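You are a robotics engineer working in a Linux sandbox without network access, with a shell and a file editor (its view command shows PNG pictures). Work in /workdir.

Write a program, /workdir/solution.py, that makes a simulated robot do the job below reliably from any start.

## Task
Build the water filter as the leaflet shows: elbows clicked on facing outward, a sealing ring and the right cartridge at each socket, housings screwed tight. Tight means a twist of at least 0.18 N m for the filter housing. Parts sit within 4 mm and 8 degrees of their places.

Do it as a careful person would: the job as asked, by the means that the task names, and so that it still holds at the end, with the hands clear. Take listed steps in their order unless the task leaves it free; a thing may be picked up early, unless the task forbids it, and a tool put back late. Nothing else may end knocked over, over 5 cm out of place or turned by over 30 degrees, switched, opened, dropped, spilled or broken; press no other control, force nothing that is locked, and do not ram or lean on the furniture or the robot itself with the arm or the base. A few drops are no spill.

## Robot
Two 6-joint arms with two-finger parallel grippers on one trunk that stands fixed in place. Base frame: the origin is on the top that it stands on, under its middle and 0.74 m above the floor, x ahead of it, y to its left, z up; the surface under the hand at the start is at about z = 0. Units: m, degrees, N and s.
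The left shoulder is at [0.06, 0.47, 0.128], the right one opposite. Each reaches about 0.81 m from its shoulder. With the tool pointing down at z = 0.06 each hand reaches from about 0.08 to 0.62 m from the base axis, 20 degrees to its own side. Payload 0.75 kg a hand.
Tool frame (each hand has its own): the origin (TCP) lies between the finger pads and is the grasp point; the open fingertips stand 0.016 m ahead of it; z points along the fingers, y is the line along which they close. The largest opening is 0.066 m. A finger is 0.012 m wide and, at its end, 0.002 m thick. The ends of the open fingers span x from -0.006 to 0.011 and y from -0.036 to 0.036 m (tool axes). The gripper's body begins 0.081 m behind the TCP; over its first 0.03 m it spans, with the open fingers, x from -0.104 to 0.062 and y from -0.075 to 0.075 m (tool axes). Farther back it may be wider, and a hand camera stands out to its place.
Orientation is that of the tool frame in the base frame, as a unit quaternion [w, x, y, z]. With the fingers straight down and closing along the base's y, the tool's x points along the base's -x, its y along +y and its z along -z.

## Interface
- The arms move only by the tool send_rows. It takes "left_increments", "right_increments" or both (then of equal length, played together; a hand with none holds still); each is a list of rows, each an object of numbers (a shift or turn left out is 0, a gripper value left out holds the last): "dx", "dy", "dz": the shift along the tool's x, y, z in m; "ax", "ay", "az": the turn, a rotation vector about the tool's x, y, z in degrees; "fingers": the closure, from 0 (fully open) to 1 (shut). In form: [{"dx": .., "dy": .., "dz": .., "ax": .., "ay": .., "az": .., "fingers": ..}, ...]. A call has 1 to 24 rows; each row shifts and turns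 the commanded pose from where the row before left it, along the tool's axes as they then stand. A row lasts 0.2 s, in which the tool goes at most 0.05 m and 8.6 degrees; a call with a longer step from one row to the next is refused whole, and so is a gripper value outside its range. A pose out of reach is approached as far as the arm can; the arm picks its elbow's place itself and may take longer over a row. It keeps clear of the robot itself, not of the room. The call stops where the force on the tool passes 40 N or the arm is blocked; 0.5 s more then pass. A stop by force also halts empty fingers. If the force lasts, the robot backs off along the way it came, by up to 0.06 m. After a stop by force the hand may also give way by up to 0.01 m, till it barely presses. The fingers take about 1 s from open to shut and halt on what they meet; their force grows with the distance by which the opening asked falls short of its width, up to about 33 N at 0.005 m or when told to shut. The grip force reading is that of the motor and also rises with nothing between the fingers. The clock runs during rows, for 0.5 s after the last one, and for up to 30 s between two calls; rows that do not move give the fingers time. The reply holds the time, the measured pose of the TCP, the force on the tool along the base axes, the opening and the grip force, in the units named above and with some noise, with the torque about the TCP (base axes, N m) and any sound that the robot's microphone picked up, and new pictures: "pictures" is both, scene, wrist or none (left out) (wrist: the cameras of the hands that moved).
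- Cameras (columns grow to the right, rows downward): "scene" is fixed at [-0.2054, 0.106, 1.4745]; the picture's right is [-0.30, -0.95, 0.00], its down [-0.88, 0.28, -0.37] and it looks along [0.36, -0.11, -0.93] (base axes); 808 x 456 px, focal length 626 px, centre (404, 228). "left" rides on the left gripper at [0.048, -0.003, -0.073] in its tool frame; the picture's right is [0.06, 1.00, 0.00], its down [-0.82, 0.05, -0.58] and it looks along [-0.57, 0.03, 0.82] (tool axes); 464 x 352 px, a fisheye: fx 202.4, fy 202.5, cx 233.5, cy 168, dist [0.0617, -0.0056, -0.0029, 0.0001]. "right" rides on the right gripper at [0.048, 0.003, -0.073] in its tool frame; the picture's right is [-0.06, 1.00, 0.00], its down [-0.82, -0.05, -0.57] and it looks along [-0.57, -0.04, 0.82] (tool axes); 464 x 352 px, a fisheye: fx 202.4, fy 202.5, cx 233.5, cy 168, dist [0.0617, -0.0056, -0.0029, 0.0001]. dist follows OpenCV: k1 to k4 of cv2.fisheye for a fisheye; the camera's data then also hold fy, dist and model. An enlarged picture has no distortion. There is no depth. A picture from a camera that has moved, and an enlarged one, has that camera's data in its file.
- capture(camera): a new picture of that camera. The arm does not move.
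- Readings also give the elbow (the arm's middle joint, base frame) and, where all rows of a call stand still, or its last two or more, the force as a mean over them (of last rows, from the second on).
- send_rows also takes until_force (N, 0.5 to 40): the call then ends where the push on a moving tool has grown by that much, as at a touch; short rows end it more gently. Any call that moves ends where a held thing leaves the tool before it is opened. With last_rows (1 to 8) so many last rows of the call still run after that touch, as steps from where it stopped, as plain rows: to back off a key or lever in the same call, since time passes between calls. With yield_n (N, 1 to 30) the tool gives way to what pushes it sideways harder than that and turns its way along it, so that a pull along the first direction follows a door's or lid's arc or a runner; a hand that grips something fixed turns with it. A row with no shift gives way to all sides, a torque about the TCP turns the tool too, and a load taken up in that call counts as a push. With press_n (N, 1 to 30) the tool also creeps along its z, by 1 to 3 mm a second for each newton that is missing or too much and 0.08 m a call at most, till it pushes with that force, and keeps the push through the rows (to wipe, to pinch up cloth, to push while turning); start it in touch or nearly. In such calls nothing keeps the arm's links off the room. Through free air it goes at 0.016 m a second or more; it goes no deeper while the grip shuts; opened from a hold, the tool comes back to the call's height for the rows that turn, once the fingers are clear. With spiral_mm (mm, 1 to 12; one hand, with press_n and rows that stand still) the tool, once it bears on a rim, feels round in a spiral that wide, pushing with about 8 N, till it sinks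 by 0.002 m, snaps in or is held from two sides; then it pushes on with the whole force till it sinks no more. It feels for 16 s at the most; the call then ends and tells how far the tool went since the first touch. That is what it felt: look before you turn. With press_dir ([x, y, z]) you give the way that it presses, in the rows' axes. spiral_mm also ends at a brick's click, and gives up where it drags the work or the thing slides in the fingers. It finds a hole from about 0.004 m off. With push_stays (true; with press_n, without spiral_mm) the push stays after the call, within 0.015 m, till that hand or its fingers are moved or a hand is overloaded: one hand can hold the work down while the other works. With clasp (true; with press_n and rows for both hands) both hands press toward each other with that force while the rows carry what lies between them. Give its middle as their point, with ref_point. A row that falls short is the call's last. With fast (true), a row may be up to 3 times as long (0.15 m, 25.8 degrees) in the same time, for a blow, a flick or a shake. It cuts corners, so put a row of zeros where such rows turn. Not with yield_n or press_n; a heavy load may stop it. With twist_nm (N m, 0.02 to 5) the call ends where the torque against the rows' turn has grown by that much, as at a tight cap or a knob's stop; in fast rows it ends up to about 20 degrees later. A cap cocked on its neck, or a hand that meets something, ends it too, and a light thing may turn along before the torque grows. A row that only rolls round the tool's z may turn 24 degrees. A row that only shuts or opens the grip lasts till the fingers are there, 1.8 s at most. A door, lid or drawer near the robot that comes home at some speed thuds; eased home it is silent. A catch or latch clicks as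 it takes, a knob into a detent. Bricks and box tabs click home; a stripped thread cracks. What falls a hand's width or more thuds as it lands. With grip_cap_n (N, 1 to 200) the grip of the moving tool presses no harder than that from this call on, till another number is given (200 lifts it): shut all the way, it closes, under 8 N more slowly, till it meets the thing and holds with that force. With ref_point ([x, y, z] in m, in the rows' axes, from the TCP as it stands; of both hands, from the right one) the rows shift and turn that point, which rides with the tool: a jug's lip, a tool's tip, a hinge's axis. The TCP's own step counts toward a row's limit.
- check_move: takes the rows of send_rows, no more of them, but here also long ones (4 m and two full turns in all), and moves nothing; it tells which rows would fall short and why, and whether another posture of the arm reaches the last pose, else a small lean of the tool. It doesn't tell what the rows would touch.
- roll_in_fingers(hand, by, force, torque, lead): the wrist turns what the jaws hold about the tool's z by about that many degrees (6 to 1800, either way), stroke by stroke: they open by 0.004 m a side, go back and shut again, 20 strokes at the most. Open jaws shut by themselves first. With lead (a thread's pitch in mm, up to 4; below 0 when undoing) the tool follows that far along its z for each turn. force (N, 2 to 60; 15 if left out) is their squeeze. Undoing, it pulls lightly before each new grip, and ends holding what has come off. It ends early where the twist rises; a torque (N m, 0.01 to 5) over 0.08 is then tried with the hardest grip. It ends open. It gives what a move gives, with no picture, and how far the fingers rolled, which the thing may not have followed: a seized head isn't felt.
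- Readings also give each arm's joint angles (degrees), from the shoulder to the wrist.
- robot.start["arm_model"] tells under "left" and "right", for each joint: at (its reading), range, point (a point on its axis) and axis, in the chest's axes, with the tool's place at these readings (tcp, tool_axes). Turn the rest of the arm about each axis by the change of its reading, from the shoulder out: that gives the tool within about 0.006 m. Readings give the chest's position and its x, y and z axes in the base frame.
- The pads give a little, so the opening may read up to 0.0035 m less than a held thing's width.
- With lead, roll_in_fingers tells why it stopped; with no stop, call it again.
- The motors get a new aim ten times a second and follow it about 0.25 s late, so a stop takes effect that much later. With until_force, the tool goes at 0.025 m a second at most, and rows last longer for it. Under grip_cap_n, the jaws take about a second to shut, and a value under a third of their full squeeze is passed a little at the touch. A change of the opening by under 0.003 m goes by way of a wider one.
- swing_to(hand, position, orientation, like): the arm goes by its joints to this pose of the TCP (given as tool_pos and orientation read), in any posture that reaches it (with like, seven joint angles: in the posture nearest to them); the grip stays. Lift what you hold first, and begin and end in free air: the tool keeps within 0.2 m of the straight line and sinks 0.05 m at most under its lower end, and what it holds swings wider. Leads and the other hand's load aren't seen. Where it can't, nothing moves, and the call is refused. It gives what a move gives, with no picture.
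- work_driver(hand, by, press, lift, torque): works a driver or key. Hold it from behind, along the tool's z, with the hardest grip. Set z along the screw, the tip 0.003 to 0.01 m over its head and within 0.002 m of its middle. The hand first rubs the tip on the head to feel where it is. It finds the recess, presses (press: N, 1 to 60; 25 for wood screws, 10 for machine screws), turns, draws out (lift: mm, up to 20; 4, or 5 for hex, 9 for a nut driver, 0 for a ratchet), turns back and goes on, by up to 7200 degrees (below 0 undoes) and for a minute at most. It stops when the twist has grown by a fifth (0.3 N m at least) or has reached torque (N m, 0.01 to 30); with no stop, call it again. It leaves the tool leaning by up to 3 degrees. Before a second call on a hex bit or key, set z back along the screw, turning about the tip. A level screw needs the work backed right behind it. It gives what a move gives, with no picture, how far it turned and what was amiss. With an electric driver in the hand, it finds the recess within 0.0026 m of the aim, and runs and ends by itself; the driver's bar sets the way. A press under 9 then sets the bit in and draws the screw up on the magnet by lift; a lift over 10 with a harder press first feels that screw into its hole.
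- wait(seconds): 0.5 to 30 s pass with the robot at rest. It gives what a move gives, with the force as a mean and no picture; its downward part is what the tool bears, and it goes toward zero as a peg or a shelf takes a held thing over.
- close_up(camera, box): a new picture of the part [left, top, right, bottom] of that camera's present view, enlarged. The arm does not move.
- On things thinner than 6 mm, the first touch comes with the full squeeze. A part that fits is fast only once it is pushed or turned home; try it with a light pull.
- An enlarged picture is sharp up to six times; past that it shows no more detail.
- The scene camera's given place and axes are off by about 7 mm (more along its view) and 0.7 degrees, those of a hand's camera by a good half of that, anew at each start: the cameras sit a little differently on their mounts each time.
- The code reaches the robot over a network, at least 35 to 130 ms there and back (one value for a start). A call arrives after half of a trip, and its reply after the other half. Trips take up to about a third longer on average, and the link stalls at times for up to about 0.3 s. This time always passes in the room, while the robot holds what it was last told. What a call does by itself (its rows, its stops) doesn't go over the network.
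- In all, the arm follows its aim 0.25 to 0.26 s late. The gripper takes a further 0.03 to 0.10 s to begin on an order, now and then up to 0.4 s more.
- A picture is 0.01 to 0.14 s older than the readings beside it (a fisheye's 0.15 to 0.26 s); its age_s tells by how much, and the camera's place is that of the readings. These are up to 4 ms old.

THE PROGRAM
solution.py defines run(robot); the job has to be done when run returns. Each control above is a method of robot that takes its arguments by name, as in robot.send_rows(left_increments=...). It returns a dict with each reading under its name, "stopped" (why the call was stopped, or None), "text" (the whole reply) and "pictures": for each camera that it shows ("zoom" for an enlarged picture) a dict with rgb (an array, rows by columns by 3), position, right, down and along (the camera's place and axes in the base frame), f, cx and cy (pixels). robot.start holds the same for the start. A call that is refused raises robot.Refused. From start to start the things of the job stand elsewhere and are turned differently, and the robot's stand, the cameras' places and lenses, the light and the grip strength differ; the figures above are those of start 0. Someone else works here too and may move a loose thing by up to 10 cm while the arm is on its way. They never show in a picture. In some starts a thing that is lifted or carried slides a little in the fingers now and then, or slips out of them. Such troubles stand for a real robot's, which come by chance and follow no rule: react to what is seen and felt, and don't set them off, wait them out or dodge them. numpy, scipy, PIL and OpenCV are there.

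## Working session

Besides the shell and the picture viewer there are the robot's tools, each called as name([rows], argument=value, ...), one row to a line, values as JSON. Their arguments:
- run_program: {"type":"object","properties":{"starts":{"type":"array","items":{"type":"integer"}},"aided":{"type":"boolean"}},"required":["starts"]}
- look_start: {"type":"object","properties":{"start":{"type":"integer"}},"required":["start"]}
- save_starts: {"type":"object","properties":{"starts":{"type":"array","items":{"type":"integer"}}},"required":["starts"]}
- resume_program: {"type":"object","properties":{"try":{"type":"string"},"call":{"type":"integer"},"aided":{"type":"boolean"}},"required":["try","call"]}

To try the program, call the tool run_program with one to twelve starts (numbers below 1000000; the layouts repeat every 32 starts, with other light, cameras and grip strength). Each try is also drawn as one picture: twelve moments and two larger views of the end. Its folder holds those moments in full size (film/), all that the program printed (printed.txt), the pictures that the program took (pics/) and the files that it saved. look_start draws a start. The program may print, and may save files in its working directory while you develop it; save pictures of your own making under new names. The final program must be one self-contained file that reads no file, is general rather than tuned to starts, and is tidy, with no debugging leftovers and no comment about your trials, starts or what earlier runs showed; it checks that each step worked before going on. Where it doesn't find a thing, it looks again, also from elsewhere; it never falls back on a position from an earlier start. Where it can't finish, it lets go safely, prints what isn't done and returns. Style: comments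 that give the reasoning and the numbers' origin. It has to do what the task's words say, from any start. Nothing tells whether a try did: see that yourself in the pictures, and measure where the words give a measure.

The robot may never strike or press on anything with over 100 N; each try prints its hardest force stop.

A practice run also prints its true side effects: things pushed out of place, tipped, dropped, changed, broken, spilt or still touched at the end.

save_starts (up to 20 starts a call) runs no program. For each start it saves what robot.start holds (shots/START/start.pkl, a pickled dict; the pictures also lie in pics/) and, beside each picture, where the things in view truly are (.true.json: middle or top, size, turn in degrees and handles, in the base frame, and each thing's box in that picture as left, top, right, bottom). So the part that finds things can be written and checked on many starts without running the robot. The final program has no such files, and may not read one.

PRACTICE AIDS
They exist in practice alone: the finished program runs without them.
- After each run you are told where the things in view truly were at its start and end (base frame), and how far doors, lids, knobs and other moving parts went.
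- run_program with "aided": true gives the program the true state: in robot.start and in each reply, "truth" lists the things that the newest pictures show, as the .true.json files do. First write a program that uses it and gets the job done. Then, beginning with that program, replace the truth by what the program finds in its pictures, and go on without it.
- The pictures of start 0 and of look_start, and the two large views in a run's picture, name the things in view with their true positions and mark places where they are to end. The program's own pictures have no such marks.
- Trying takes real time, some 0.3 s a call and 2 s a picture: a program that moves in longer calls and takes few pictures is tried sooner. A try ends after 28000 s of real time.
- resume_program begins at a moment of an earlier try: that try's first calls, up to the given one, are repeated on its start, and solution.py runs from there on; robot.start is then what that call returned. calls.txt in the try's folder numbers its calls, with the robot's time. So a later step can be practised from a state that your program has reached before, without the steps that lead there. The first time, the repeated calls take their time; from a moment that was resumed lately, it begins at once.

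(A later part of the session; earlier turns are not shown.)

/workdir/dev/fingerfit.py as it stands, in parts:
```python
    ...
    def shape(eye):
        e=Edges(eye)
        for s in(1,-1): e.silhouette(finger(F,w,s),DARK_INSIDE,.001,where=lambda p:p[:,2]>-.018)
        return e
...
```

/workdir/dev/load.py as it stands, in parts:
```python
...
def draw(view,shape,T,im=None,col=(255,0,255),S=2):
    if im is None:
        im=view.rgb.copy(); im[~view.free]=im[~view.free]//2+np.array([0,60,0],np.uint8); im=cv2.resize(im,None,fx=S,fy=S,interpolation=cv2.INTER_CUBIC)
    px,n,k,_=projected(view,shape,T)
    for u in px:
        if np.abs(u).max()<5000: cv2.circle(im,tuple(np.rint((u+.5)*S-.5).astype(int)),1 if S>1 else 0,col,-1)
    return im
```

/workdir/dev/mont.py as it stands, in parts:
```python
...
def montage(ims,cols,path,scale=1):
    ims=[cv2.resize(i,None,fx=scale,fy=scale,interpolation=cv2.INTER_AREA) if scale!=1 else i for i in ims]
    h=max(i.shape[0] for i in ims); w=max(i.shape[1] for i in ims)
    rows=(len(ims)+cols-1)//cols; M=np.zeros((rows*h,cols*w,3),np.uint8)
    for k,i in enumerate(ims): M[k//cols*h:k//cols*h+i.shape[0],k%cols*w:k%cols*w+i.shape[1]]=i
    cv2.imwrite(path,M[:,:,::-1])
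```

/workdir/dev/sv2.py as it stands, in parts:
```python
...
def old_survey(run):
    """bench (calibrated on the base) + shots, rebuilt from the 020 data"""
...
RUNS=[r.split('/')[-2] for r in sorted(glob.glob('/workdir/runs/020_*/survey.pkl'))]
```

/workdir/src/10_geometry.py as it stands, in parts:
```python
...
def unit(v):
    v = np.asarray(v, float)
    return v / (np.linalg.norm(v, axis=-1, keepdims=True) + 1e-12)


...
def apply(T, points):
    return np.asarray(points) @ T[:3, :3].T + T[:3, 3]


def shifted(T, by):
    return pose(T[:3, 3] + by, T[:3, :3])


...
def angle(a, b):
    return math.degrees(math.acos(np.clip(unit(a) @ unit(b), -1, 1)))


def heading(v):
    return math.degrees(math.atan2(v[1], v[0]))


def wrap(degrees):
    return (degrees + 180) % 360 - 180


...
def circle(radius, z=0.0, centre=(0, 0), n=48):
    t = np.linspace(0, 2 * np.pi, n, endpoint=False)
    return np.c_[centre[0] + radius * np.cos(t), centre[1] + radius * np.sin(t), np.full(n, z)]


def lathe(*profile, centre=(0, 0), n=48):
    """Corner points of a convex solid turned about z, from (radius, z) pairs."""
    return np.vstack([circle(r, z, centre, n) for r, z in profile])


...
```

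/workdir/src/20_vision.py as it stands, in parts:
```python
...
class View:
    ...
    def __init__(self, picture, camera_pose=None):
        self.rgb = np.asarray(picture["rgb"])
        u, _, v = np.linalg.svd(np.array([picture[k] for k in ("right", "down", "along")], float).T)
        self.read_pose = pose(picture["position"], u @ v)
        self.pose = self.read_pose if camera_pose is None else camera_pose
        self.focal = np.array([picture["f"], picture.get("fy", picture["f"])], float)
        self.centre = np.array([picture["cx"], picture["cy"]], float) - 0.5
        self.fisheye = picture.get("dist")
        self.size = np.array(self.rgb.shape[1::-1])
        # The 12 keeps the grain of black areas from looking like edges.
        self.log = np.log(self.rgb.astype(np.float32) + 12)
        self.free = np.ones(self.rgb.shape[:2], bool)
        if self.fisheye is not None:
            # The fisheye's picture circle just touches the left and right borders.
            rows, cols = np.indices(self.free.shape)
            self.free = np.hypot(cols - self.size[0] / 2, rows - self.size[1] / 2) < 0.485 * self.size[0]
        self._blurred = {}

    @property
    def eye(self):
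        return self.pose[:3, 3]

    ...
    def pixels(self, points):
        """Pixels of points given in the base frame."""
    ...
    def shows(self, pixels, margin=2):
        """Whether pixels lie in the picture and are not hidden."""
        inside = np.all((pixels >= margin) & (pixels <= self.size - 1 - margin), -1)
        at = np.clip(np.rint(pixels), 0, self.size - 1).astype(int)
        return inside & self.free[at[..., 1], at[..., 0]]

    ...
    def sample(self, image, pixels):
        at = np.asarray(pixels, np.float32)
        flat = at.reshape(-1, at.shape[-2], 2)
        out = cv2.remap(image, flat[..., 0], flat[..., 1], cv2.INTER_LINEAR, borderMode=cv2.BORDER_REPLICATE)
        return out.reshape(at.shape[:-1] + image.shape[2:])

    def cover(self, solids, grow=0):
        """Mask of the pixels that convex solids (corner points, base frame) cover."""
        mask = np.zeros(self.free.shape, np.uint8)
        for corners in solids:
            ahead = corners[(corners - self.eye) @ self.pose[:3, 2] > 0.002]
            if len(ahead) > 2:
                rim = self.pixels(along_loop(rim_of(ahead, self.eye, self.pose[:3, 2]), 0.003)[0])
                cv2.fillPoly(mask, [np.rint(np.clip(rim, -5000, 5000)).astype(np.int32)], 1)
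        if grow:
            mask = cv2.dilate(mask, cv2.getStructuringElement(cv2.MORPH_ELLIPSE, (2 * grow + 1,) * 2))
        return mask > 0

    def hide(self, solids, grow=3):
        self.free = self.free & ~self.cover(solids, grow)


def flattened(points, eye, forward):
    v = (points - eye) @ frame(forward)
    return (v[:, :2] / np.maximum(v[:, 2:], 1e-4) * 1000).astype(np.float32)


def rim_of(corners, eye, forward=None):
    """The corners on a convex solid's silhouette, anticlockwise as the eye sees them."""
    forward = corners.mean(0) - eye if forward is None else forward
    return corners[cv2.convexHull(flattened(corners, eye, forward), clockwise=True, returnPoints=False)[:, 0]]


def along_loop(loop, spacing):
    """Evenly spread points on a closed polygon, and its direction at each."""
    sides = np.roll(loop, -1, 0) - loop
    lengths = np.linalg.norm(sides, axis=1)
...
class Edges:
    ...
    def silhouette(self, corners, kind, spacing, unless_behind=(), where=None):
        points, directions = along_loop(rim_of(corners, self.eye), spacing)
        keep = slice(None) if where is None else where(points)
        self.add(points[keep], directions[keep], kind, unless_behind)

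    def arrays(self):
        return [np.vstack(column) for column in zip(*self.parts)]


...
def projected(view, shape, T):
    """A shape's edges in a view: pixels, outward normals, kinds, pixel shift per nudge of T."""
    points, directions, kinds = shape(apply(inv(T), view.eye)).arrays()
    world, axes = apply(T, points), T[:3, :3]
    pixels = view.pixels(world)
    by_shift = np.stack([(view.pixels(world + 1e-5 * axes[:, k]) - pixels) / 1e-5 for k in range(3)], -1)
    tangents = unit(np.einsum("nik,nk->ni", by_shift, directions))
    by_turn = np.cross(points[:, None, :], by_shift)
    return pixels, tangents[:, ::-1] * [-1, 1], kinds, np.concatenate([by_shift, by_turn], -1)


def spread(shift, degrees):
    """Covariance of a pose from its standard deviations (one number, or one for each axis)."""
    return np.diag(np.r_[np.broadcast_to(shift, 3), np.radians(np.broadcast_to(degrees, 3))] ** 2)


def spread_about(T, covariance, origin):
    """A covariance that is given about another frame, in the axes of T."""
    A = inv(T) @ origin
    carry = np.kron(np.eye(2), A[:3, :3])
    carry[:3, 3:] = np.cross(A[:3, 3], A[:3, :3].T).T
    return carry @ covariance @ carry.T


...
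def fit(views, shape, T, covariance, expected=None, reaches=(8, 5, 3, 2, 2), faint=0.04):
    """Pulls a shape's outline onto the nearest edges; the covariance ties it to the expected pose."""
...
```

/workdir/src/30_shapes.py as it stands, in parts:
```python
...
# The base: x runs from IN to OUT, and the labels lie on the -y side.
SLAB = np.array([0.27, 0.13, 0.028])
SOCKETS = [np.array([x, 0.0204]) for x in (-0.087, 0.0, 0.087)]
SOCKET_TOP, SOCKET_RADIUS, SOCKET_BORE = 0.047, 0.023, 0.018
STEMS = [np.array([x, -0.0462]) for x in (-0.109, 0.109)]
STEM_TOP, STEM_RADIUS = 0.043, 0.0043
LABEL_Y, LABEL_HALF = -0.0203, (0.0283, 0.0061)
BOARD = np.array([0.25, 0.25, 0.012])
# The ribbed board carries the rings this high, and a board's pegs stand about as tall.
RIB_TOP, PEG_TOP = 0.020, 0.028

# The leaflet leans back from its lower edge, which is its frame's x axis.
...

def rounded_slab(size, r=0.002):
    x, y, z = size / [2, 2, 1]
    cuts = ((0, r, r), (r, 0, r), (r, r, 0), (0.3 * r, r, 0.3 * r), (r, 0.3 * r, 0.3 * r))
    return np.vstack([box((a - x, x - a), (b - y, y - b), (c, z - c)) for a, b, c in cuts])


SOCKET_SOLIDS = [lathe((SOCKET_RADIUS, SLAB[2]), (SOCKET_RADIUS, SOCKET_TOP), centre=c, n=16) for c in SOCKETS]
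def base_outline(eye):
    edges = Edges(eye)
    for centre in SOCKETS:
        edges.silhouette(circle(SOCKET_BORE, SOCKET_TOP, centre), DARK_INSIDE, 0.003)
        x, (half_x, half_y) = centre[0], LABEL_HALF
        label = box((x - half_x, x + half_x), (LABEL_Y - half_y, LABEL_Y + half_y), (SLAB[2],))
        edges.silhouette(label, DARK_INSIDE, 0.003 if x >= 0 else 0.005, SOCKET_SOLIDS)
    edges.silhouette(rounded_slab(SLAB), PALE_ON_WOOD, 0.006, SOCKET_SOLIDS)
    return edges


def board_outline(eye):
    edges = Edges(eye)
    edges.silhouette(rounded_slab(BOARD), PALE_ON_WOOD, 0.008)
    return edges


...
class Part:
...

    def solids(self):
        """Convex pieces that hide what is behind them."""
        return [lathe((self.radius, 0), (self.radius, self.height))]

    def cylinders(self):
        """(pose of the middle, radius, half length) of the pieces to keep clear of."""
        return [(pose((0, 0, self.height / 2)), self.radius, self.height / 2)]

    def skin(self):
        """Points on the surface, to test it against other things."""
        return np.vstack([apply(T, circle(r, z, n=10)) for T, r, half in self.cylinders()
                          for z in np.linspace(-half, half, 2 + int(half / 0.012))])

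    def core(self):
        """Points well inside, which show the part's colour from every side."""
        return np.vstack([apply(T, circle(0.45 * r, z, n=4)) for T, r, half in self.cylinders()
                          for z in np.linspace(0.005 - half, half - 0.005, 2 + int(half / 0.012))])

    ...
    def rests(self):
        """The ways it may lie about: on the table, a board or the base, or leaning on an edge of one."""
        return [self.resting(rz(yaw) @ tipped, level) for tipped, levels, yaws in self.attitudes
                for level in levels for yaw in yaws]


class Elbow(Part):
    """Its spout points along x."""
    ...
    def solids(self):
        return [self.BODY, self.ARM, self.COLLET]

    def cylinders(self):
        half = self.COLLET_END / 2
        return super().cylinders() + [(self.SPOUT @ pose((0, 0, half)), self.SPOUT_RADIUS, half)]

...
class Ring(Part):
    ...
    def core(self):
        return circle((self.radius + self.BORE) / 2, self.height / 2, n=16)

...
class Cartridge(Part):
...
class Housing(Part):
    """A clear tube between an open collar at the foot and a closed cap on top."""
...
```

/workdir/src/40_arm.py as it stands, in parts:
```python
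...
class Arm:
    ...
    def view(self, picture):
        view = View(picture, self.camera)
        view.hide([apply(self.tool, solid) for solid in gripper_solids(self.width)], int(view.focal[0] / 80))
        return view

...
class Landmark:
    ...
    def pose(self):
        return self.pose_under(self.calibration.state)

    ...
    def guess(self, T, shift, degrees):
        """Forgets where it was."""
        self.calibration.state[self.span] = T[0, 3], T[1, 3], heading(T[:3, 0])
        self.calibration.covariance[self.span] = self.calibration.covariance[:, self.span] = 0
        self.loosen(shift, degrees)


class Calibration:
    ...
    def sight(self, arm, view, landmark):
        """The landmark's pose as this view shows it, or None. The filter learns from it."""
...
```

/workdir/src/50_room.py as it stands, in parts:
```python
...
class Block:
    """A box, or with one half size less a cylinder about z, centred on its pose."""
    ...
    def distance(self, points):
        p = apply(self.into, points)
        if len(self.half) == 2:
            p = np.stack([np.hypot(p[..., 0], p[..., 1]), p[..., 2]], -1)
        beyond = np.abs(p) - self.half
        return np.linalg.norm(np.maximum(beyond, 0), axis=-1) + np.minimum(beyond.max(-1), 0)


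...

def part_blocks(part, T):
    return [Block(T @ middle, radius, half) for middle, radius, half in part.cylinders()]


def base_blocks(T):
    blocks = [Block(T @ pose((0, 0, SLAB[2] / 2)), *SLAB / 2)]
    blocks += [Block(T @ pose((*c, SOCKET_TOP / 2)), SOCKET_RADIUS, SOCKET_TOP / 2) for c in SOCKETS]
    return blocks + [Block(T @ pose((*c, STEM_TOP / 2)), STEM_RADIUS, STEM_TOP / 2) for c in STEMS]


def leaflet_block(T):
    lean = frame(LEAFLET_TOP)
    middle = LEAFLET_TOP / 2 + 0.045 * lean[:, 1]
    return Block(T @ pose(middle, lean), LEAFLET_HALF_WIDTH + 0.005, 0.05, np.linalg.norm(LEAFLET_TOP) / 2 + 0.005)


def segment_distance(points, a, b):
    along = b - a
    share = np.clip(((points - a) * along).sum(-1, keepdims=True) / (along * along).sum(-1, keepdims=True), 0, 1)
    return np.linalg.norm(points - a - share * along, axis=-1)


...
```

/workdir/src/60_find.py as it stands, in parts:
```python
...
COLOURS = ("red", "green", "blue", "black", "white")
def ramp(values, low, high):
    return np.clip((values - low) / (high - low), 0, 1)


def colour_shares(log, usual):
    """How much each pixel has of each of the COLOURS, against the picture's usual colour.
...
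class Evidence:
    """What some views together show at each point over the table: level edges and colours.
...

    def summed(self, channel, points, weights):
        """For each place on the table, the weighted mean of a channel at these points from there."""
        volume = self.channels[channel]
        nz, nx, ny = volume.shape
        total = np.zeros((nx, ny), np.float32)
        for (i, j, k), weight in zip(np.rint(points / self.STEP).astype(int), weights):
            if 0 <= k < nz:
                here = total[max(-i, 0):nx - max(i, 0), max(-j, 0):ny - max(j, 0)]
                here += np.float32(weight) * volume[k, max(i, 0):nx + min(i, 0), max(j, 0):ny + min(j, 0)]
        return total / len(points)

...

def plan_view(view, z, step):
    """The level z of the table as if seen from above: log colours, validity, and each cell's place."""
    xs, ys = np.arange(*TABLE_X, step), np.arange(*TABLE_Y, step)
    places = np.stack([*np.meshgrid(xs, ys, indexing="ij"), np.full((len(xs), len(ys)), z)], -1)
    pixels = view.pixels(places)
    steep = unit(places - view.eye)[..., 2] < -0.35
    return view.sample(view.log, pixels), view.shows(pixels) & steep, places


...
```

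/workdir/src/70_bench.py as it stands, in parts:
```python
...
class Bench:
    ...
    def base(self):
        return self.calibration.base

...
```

```bash
cd /workdir; python3 - <<'EOF'
s=open('src/30_shapes.py').read()
s=s.replace("SLAB = np.array([0.27, 0.13, 0.028])","SLAB, SLAB_FEET = np.array([0.27, 0.13, 0.030]), 0.002")
s=s.replace("SOCKET_BORE = 0.047,","SOCKET_BORE = 0.049,").replace("STEM_RADIUS = 0.043,","STEM_RADIUS = 0.045,")
s=s.replace('''def rounded_slab(size, r=0.002):
    x, y, z = size / [2, 2, 1]
    cuts = ((0, r, r), (r, 0, r), (r, r, 0), (0.3 * r, r, 0.3 * r), (r, 0.3 * r, 0.3 * r))
    return np.vstack([box((a - x, x - a), (b - y, y - b), (c, z - c)) for a, b, c in cuts])

''','''def rounded_slab(size, underside=0.0, r=0.002):
    x, y, z = size / [2, 2, 1]
    cuts = ((0, r, r), (r, 0, r), (r, r, 0), (0.3 * r, r, 0.3 * r), (r, 0.3 * r, 0.3 * r))
    return np.vstack([box((a - x, x - a), (b - y, y - b), (underside + c, z - c)) for a, b, c in cuts])


SLAB_SOLID, BOARD_SOLID = rounded_slab(SLAB, SLAB_FEET), rounded_slab(BOARD)''')
s=s.replace("edges.silhouette(rounded_slab(SLAB),","edges.silhouette(SLAB_SOLID,").replace("edges.silhouette(rounded_slab(BOARD),","edges.silhouette(BOARD_SOLID,")
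open('src/30_shapes.py','w').write(s)
EOF
cd dev; cat > lf.py <<'EOF'
from sv2 import *
link,arms,C,shots,T=old_survey('020_start11')
t=[t for t in T if t['name']=='leaflet'][0]; P=pose([*t['centre'][:2],0],rz(t['yaw']))@pose((0,-.096,0))
t=[t for t in T if t['name']=='ribbed board'][0]; Bd=pose([*t['centre'][:2],0],rz(t['yaw']))
out=[]
for k in (1,4,9,12):
    a,p=shots[k]; v=a.view(p); im=draw(v,leaflet_outline,P,S=1.5); out.append(im)
# ribbed board laid flat, mean of views
vs=[a.view(p) for a,p in shots[:8]]
f=fit(vs,board_outline,Bd,spread(.008,2))
for z in (.020,):
    g=np.stack(np.meshgrid(np.linspace(-.132,.132,528),np.linspace(-.132,.132,528),[z],indexing='xy'),-1)[:,:,0]; W=apply(f.pose,g)
    for v in (vs[3],vs[5]): out.append(v.sample(v.rgb,v.pixels(W)))
print([np.round(apply(inv(Bd),t['centre']),3) for t in T if 'ring' in t['name']])
montage(out,3,'/workdir/tmp/a.png',.8)
EOF
python3 lf.py
```

```text
[array([-0.083, -0.07 ,  0.023]), array([-0.001, -0.07 ,  0.023]), array([ 0.081, -0.07 ,  0.023])]
```

View /workdir/tmp/a.png

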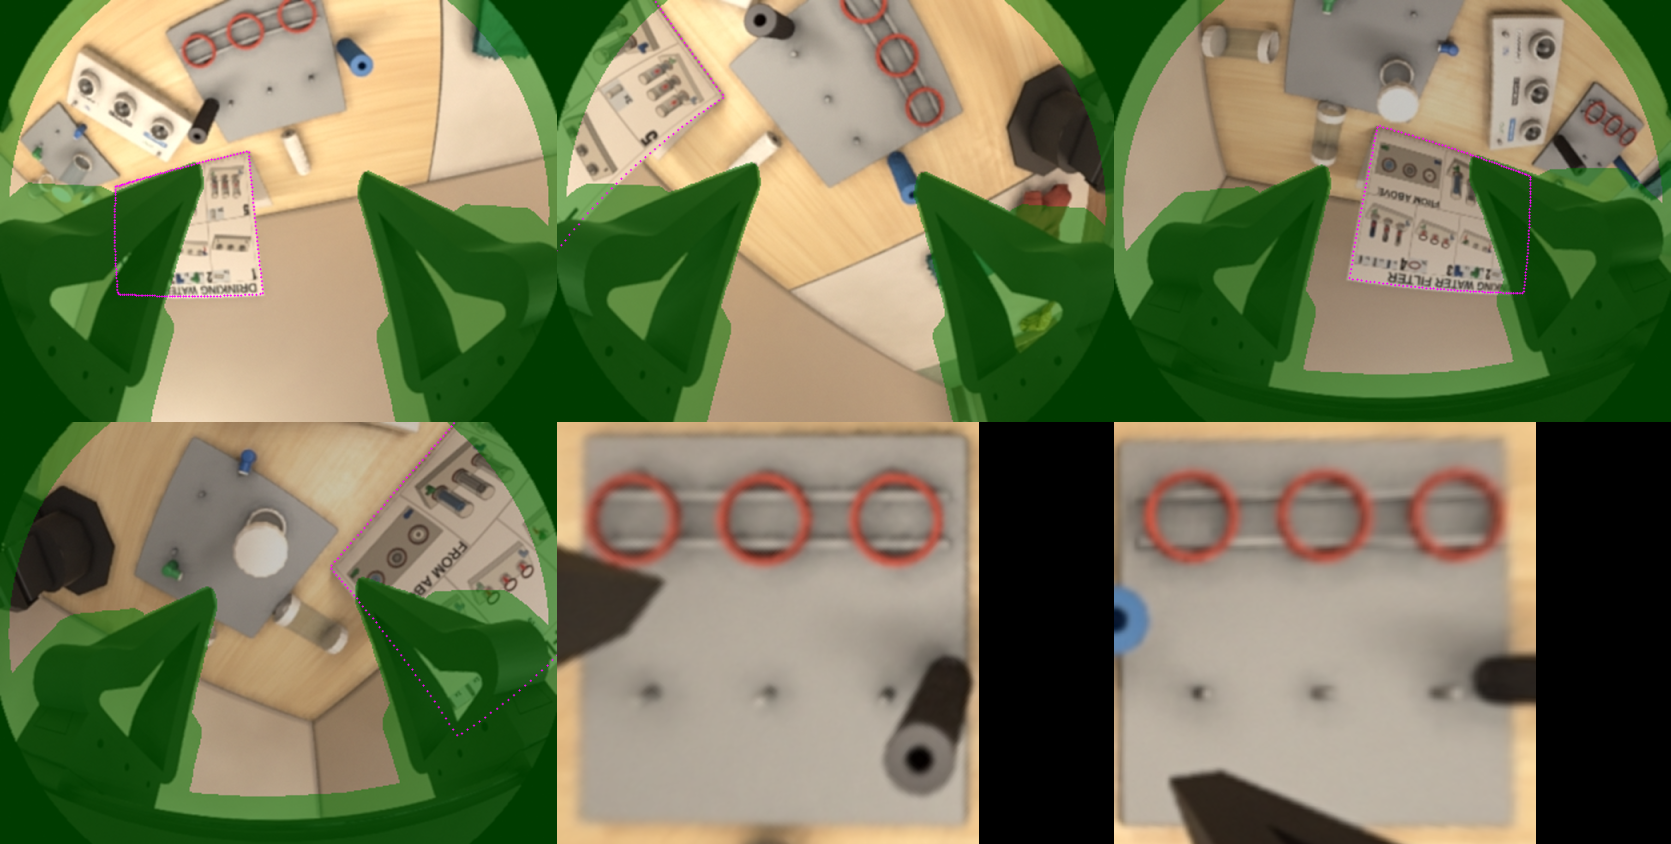

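```bash
cd /workdir; python3 - <<'EOF'
s=open('src/20_vision.py').read()
s=s.replace('''        self._blurred = {}

''','''        self.screens, self._blurred = [], {}

''',1)
s=s.replace('''    def hide(self, solids, grow=3):
        self.free = self.free & ~self.cover(solids, grow)
''','''    def hide(self, solids, grow=3):
        self.free = self.free & ~self.cover(solids, grow)

    def behind(self, screens):
        """This view, with blocks that may stand between the camera and what is sought."""
        view = copy.copy(self)
        view.screens = screens
        return view

    def screened(self, points):
        hidden = np.zeros(len(points), bool)
        for block in self.screens:
            near = np.flatnonzero((segment_distance(block.centre, points, self.eye) < block.reach) & ~hidden)
            # The line of sight is tried every 4 mm, from just off the point to above all things.
            line = points[near, None] + np.arange(0.003, 0.22, 0.004)[:, None] * unit(self.eye - points[near])[:, None]
            hidden[near] = (block.distance(line) < 0.001).any(1)
        return hidden
''')
s=s.replace('''    world, axes = apply(T, points), T[:3, :3]
''','''    shown = ~view.screened(apply(T, points))
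    points, directions, kinds = points[shown], directions[shown], kinds[shown]
    world, axes = apply(T, points), T[:3, :3]
''')
s=s.replace('''    def cover(self, solids, grow=0):
        """Mask of the pixels that convex solids (corner points, base frame) cover."""
''','''    def hide(self, solids, grow):
        """Marks the pixels that convex solids (corner points, base frame) cover as hidden."""
''')
s=s.replace('''        if grow:
            mask = cv2.dilate(mask, cv2.getStructuringElement(cv2.MORPH_ELLIPSE, (2 * grow + 1,) * 2))
        return mask > 0

    def hide(self, solids, grow=3):
        self.free = self.free & ~self.cover(solids, grow)
''','''        self.free &= cv2.dilate(mask, cv2.getStructuringElement(cv2.MORPH_ELLIPSE, (2 * grow + 1,) * 2)) == 0
''')
open('src/20_vision.py','w').write(s)

s=open('src/30_shapes.py').read()
s=s.replace('''        """Convex pieces that hide what is behind them."""
        return [lathe((self.radius, 0), (self.radius, self.height))]
''','''        """Corner points of its convex pieces."""
        return [lathe((self.radius, 0), (self.radius, self.height))]
''')
s=s.replace('''    def skin(self):''','''    def opaque(self):
        """The cylinders that hide what is behind them."""
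        return self.cylinders()

    def skin(self):''')
i=s.index('    def solids(self):\n        outer, inner'); j=s.index('    def core(self):\n        return circle((self.radius + self.BORE)')
s=s[:i]+'''    def opaque(self):
        return []

'''+s[j:]
s=s.replace('''    def solids(self):
        return [self.COLLAR, self.CAP]
''','''    def opaque(self):
        return [(pose((0, 0, (low + high) / 2)), self.radius, (high - low) / 2)
                for low, high in ((0, self.COLLAR_TOP), (self.CAP_FOOT, self.height))]
''')
s=s.replace('''# The ribbed board carries the rings this high, and a board's pegs stand about as tall.
RIB_TOP, PEG_TOP = 0.020, 0.028
''','''# On one board two ribs carry the rings: their top, how far off the middle they run, and their half extent.
RIB_TOP, RIBS_OUT, RIBS_HALF = 0.020, 0.07, (0.017, 0.119)
''')
open('src/30_shapes.py','w').write(s)

s=open('src/50_room.py').read()
s=s.replace('''def part_blocks(part, T):
    return [Block(T @ middle, radius, half) for middle, radius, half in part.cylinders()]
''','''def blocks_at(T, cylinders):
    return [Block(T @ middle, radius, half) for middle, radius, half in cylinders]
''')
open('src/50_room.py','w').write(s)

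s=open('src/60_find.py').read()
i=s.index('    def summed(self'); j=s.index('def plan_view(')
s=s[:i]+'''    def clear(self, blocks, margin=0.005):
        """Forgets what shows at things that are already known."""
        for block in blocks:
            reach = block.reach + margin
            low = np.maximum((block.centre - reach - self.origin) / self.STEP, 0).astype(int)
            high = np.maximum((block.centre + reach - self.origin) / self.STEP + 2, 0).astype(int)
            part = self.channels[:, low[2]:high[2], low[0]:high[0], low[1]:high[1]]
            cells = np.moveaxis(np.indices(part.shape[1:])[[1, 2, 0]], 0, -1) + low
            part[:, block.distance(self.origin + self.STEP * cells) < margin] = 0

    def summed(self, channel, points, weights):
        """For each place on the table, the weighted mean of a channel at these points from there."""
        _, nx, ny = self.channels[channel].shape
        # In the flattened volume a step in space is one fixed step, which makes this quick.
        flat, total = self.channels[channel].ravel(), np.zeros(nx * ny, np.float32)
        for first, weight in zip(np.rint(points / self.STEP).astype(int) @ [ny, 1, nx * ny], weights):
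            if 0 <= first <= len(flat) - len(total):
                total = cv2.scaleAdd(flat[first:first + len(total)], float(weight), total, total)
        return total.reshape(nx, ny) / len(points)

    def score(self, shape, T, colour, core):
        """How well each place on the table suits a shape that rests there as in T."""
        points, directions, _ = shape(apply(inv(T), 0.6 * Z)).arrays()
        pick = np.linspace(0, len(points) - 1, min(len(points), 60)).astype(int)
        points, directions = apply(T, points[pick]), directions[pick] @ T[:3, :3].T
        across = -(directions[:, 0] + 1j * directions[:, 1]) ** 2
        edges = self.summed(0, points, across.real) + self.summed(1, points, across.imag)
        if colour is None:
            return edges
        share = self.summed(2 + COLOURS.index(colour), apply(T, core), np.ones(len(core)))
        # Sheen on the table looks white too, so that white things are told mainly by their edges.
        return edges * ramp(share, 0, 0.4) if colour == "white" else share * (0.5 + edges)

    def proposals(self, shape, rests, places, poses, colour=None, core=None):
        """For each of the likeliest places, its likeliest poses."""
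        scores = np.array([self.score(shape, T, colour, core) for T in rests])
        best, result = scores.max(0), []
        peaks = np.argwhere((best >= cv2.dilate(best, np.ones((9, 9)))) & (best > max(0.1, 0.2 * best.max())))
        for peak in peaks[np.argsort(-best[tuple(peaks.T)])[:places]]:
            low = np.maximum(peak - 4, 0)
            window = scores[:, low[0]:peak[0] + 5, low[1]:peak[1] + 5]
            result.append([])
            for k in np.argsort(-window.max((1, 2)))[:poses]:
                cell = low + np.unravel_index(window[k].argmax(), window[k].shape)
                result[-1].append(shifted(rests[k], self.origin + self.STEP * np.r_[cell, 0]))
        return result


'''+s[j:]
s+='''

def showing(views, point, count):
    """The nearest views that show a point."""
    views = [view for view in views if view.shows(view.pixels(point[None]))[0] and not view.screened(point[None])[0]]
    return sorted(views, key=lambda view: np.linalg.norm(view.eye - point))[:count]


def part_spread(part, shift, degrees):
    """Covariance of a part's pose about its middle; a round part is kept from spinning."""
    spin = degrees if len(part.spins) == 1 else 0.01
    return spread_about(np.eye(4), spread(shift, (degrees, degrees, spin)), pose((0, 0, part.height / 2)))


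def colour_match(views, part, T):
    """How much the part's core would show its colour in these views."""
    shares = []
    for view in views:
        pixels = view.pixels(apply(T, part.core()))
        usual = np.median(view.log[view.free][::20], 0)
        shares += list(colour_shares(view.sample(view.log, pixels), usual)[view.shows(pixels), COLOURS.index(part.colour)])
    return np.mean(shares) if shares else 0.0


def best_fit(views, part, starts):
    """The best fit of a part from these starting poses, or None where too few views show it."""
    views = showing(views, apply(starts[0], [0, 0, part.height / 2]), 6)
    if len(views) < 2:
        return None
    fits = [fit(views, part.outline, T, part_spread(part, 0.005, 10), reaches=(4, 3, 2, 2, 1.5)) for T in starts]
    found = max(fits, key=lambda each: each.support)
    found.colour = colour_match(views, part, found.pose)
    return found
'''
open('src/60_find.py','w').write(s)
EOF
cd dev; cat > det3.py <<'EOF'
from sv2 import *
parts=[Ring("sealing ring","red"),Cartridge("membrane cartridge","blue"),Elbow("blue elbow","blue"),Elbow("green elbow","green"),Cartridge("carbon cartridge","black"),Housing("filter housing","white"),Cartridge("sediment cartridge","white")]
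flat=spread((.01,.01,.001),(.2,.2,3))
for run in sys.argv[1:] or RUNS:
    link,arms,C,shots,T=old_survey(run); t0=time.time(); C.state[[29,50]]+=.002
    vs=[a.view(p) for a,p in shots]; E=Evidence(vs)
    fs=[fit(showing(vs,P[0][:3,3],8),board_outline,P[0],flat,reaches=(5,3,2,2)) for P in E.proposals(board_outline,[pose(axes=rz(y)) for y in range(0,90,2)],2,1)]
    for L,f in zip(C.boards,fs):
        L.guess(f.pose,.01,2)
        for a,p in shots:
            v=a.view(p)
            if np.linalg.norm(v.eye-L.pose[:3,3])<.47: C.sight(a,v,L)
    vs=[a.view(p) for a,p in shots]; E=Evidence(vs)
    lf=[fit(vs,leaflet_outline,P[0],flat,reaches=(5,3,2,2)) for P in E.proposals(leaflet_outline,[pose(axes=rz(y)) for y in range(-130,-50,2)],12,1)]
    print(run,'boards',[round(f.support,2) for f in fs],'leaflet',[round(f.support,2) for f in lf],round(time.time()-t0))
    lf=max(lf,key=lambda f:f.support).pose
    known=base_blocks(C.base.pose)+[leaflet_block(lf)]
    E.clear(known+[Block(pose((0,0,.1)),.06,.1)]+[Block(pose(a.shoulder),.12,.15) for a in arms])
    for p in parts:
        t0=time.time(); tt=[t for t in T if t['name']==p.name]; c=np.array([t['centre'] for t in tt]); o=[]; fs=[]
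        V=[v.behind(known) for v in vs]
        for P in E.proposals(p.outline,p.rests(),12 if p.colour=='white' else 5,10 if p.kind=='elbow' else 4,p.colour,p.core()):
            f=best_fit(V,p,P)
            if f is None: o.append('-'); continue
            m=np.vstack(p.solids()); m=apply(f.pose,(m.min(0)+m.max(0))/2); d=np.linalg.norm(c-m,axis=1); fs.append(f)
            o.append(f"{f.support*100:.0f}/{f.colour*100:.0f}"+(f"*t{angle(f.pose[:3,2],Z):.0f}({tt[d.argmin()]['tilt']})"+(f"y{wrap(heading(f.pose[:3,0])-tt[d.argmin()]['yaw']):.0f}" if p.kind=='elbow' else '') if d.min()<.02 else ""))
        for f in sorted(fs,key=lambda f:-f.support)[:len(tt)]:
            E.clear(blocks_at(f.pose,p.cylinders())); known=known+blocks_at(f.pose,p.opaque())
        print('  ',p.name[:8],' '.join(o),f"({time.time()-t0:.0f})")
EOF
python3 det3.py 020_start11 020_start2 020_start4
```

```text
020_start11 boards [np.float64(0.82), np.float64(0.83)] leaflet [np.float64(0.2), np.float64(0.16), np.float64(0.68), np.float64(0.23), np.float64(0.22), np.float64(0.13), np.float64(0.38), np.float64(0.41), np.float64(0.42), np.float64(0.32), np.float64(0.29), np.float64(0.11)] 19
   sealing  80/97*t1(0) 87/98*t1(0) 80/88*t1(0) (5)
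   membrane 58/100*t1(0) 17/45 (3)
   blue elb 60/89*t6(0)y-178 22/57 8/7 36/23 (14)
   green el 72/94*t8(0)y-1 (4)
   carbon c 71/78*t1(0) 25/41 15/54 16/56 12/45 (5)
   filter h 74/100*t0(0) 66/77*t89(90) 18/91 26/84 51/61 24/78 63/54*t90(90) 27/77 45/67 26/78 35/76 30/85 (14)
   sediment 82/87*t89(90) 43/72 48/87 44/84 50/55 36/51 44/45 49/51 35/76 39/51 39/66 52/91 (17)
020_start2 boards [np.float64(0.81), np.float64(0.64)] leaflet [np.float64(0.16), np.float64(0.18), np.float64(0.14), np.float64(0.13), np.float64(0.86), np.float64(0.31), np.float64(0.49), np.float64(0.15), np.float64(0.46), np.float64(0.15)] 20
   sealing  88/99*t2(0) 89/100*t1(0) 88/98*t1(0) (6)
   membrane 90/100*t1(0) (2)
   blue elb 51/83*t13(0)y-179 51/63 33/34 36/45 (12)
   green el 54/91*t13(0)y1 (5)
   carbon c 83/69*t76(75) 8/36 21/52 20/52 13/54 (6)
   filter h 65/100*t0(0) 65/100*t0(0) 57/100*t0(0) 21/75 30/91 30/77 25/84 26/68 32/60 19/65 19/80 32/45 (20)
   sediment 89/48*t0(0) 27/96 27/99 41/87 43/75 29/61 25/100 37/100 41/87 44/75 36/100 39/53 (18)
020_start4 boards [np.float64(0.76), np.float64(0.89)] leaflet [np.float64(0.19), np.float64(0.15), np.float64(0.21), np.float64(0.64), np.float64(0.14), np.float64(0.19), np.float64(0.19), np.float64(0.04), np.float64(0.04)] 23
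   sealing  84/99*t1(0) 81/99*t1(0) 77/95*t1(0) (6)
   membrane 76/100*t0(0) 42/96*t5(0) (2)
   blue elb 52/82*t86(93)y169 19/46 27/53 61/35 53/32 (15)
   green el 50/92*t174(180)y27 (4)
   carbon c 96/75*t1(0) 22/55 18/59 26/30 13/55 (6)
   filter h 70/100*t1(0) 70/100*t0(0) 24/76 26/55 24/75 18/58 31/61 25/95 35/74 47/56 - 20/68 (13)
   sediment 78/40*t1(0) 50/73 36/42 57/37 40/42 30/45 59/79 59/79 37/63 38/72 21/47 54/98 (11)
```

```bash
cd /workdir/dev; nproc; python3 -m cProfile -o ../tmp/p.prof det3.py 020_start4 >/dev/null; python3 -c "
import pstats; pstats.Stats('../tmp/p.prof').sort_stats('tottime').print_stats(22)" | cut -c1-150 | tail -28; python3 -c "
import pstats; pstats.Stats('../tmp/p.prof').sort_stats('cumtime').print_stats('src',18)" | cut -c1-150 | tail -22; env | grep -i thread
```

```text
2
   Ordered by: internal time
   List reduced from 2424 to 22 due to restriction <22>

   ncalls  tottime  percall  cumtime  percall filename:lineno(function)
   871913   13.497    0.000   13.497    0.000 {method 'reduce' of 'numpy.ufunc' objects}
   181454    4.866    0.000    4.866    0.000 {scaleAdd}
     6740    4.518    0.001   28.454    0.004 /workdir/src/20_vision.py:104(screened)
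     1152    3.930    0.003    3.930    0.003 {warpAffine}
    26686    3.404    0.000    4.276    0.000 /workdir/src/20_vision.py:46(pixels)
    74342    3.226    0.000   12.228    0.000 /workdir/src/50_room.py:49(distance)
    74319    3.208    0.000    8.075    0.000 /workdir/src/50_room.py:77(segment_distance)
     6354    2.969    0.000   83.952    0.013 /workdir/src/20_vision.py:232(edge_offsets)
    26262    2.739    0.000    5.488    0.000 /workdir/src/20_vision.py:71(shows)
   254866    2.665    0.000    8.201    0.000 /workdir/src/10_geometry.py:8(unit)
    19056    2.623    0.000    2.623    0.000 {remap}
    99888    2.543    0.000    2.600    0.000 /workdir/src/10_geometry.py:44(apply)
    38292    1.957    0.000    1.957    0.000 {convexHull}
    38292    1.954    0.000   16.975    0.000 /workdir/src/20_vision.py:114(flattened)
       32    1.877    0.059   10.407    0.325 /workdir/src/60_find.py:46(plan)
    21336    1.738    0.000    5.868    0.000 /workdir/src/20_vision.py:125(along_loop)



   ncalls  tottime  percall  cumtime  percall filename:lineno(function)
      229    0.674    0.003   86.008    0.376 /workdir/src/20_vision.py:256(fit)
       40    0.003    0.000   85.967    2.149 /workdir/src/60_find.py:166(best_fit)
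     6354    2.969    0.000   83.952    0.013 /workdir/src/20_vision.py:232(edge_offsets)
     6358    1.515    0.000   68.443    0.011 /workdir/src/20_vision.py:176(projected)
    21016    0.305    0.000   37.055    0.002 /workdir/src/20_vision.py:159(silhouette)
     6740    4.518    0.001   28.454    0.004 /workdir/src/20_vision.py:104(screened)
    38292    0.964    0.000   21.593    0.001 /workdir/src/20_vision.py:119(rim_of)
    38292    1.954    0.000   16.975    0.000 /workdir/src/20_vision.py:114(flattened)
        2    1.550    0.775   16.336    8.168 /workdir/src/60_find.py:30(__init__)
     2132    0.101    0.000   15.757    0.007 /workdir/src/30_shapes.py:197(outline)
        9    0.024    0.003   15.297    1.700 /workdir/src/60_find.py:96(proposals)
    16956    1.117    0.000   15.176    0.001 /workdir/src/20_vision.py:137(covered)
    38293    0.931    0.000   14.866    0.000 /workdir/src/10_geometry.py:87(frame)
     1332    0.504    0.000   14.676    0.011 /workdir/src/60_find.py:83(score)
    21016    0.935    0.000   14.185    0.001 /workdir/src/20_vision.py:153(add)
    74342    3.226    0.000   12.228    0.000 /workdir/src/50_room.py:49(distance)
     1596    0.080    0.000   10.654    0.007 /workdir/src/30_shapes.py:281(outline)
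       32    1.877    0.059   10.407    0.325 /workdir/src/60_find.py:46(plan)
```

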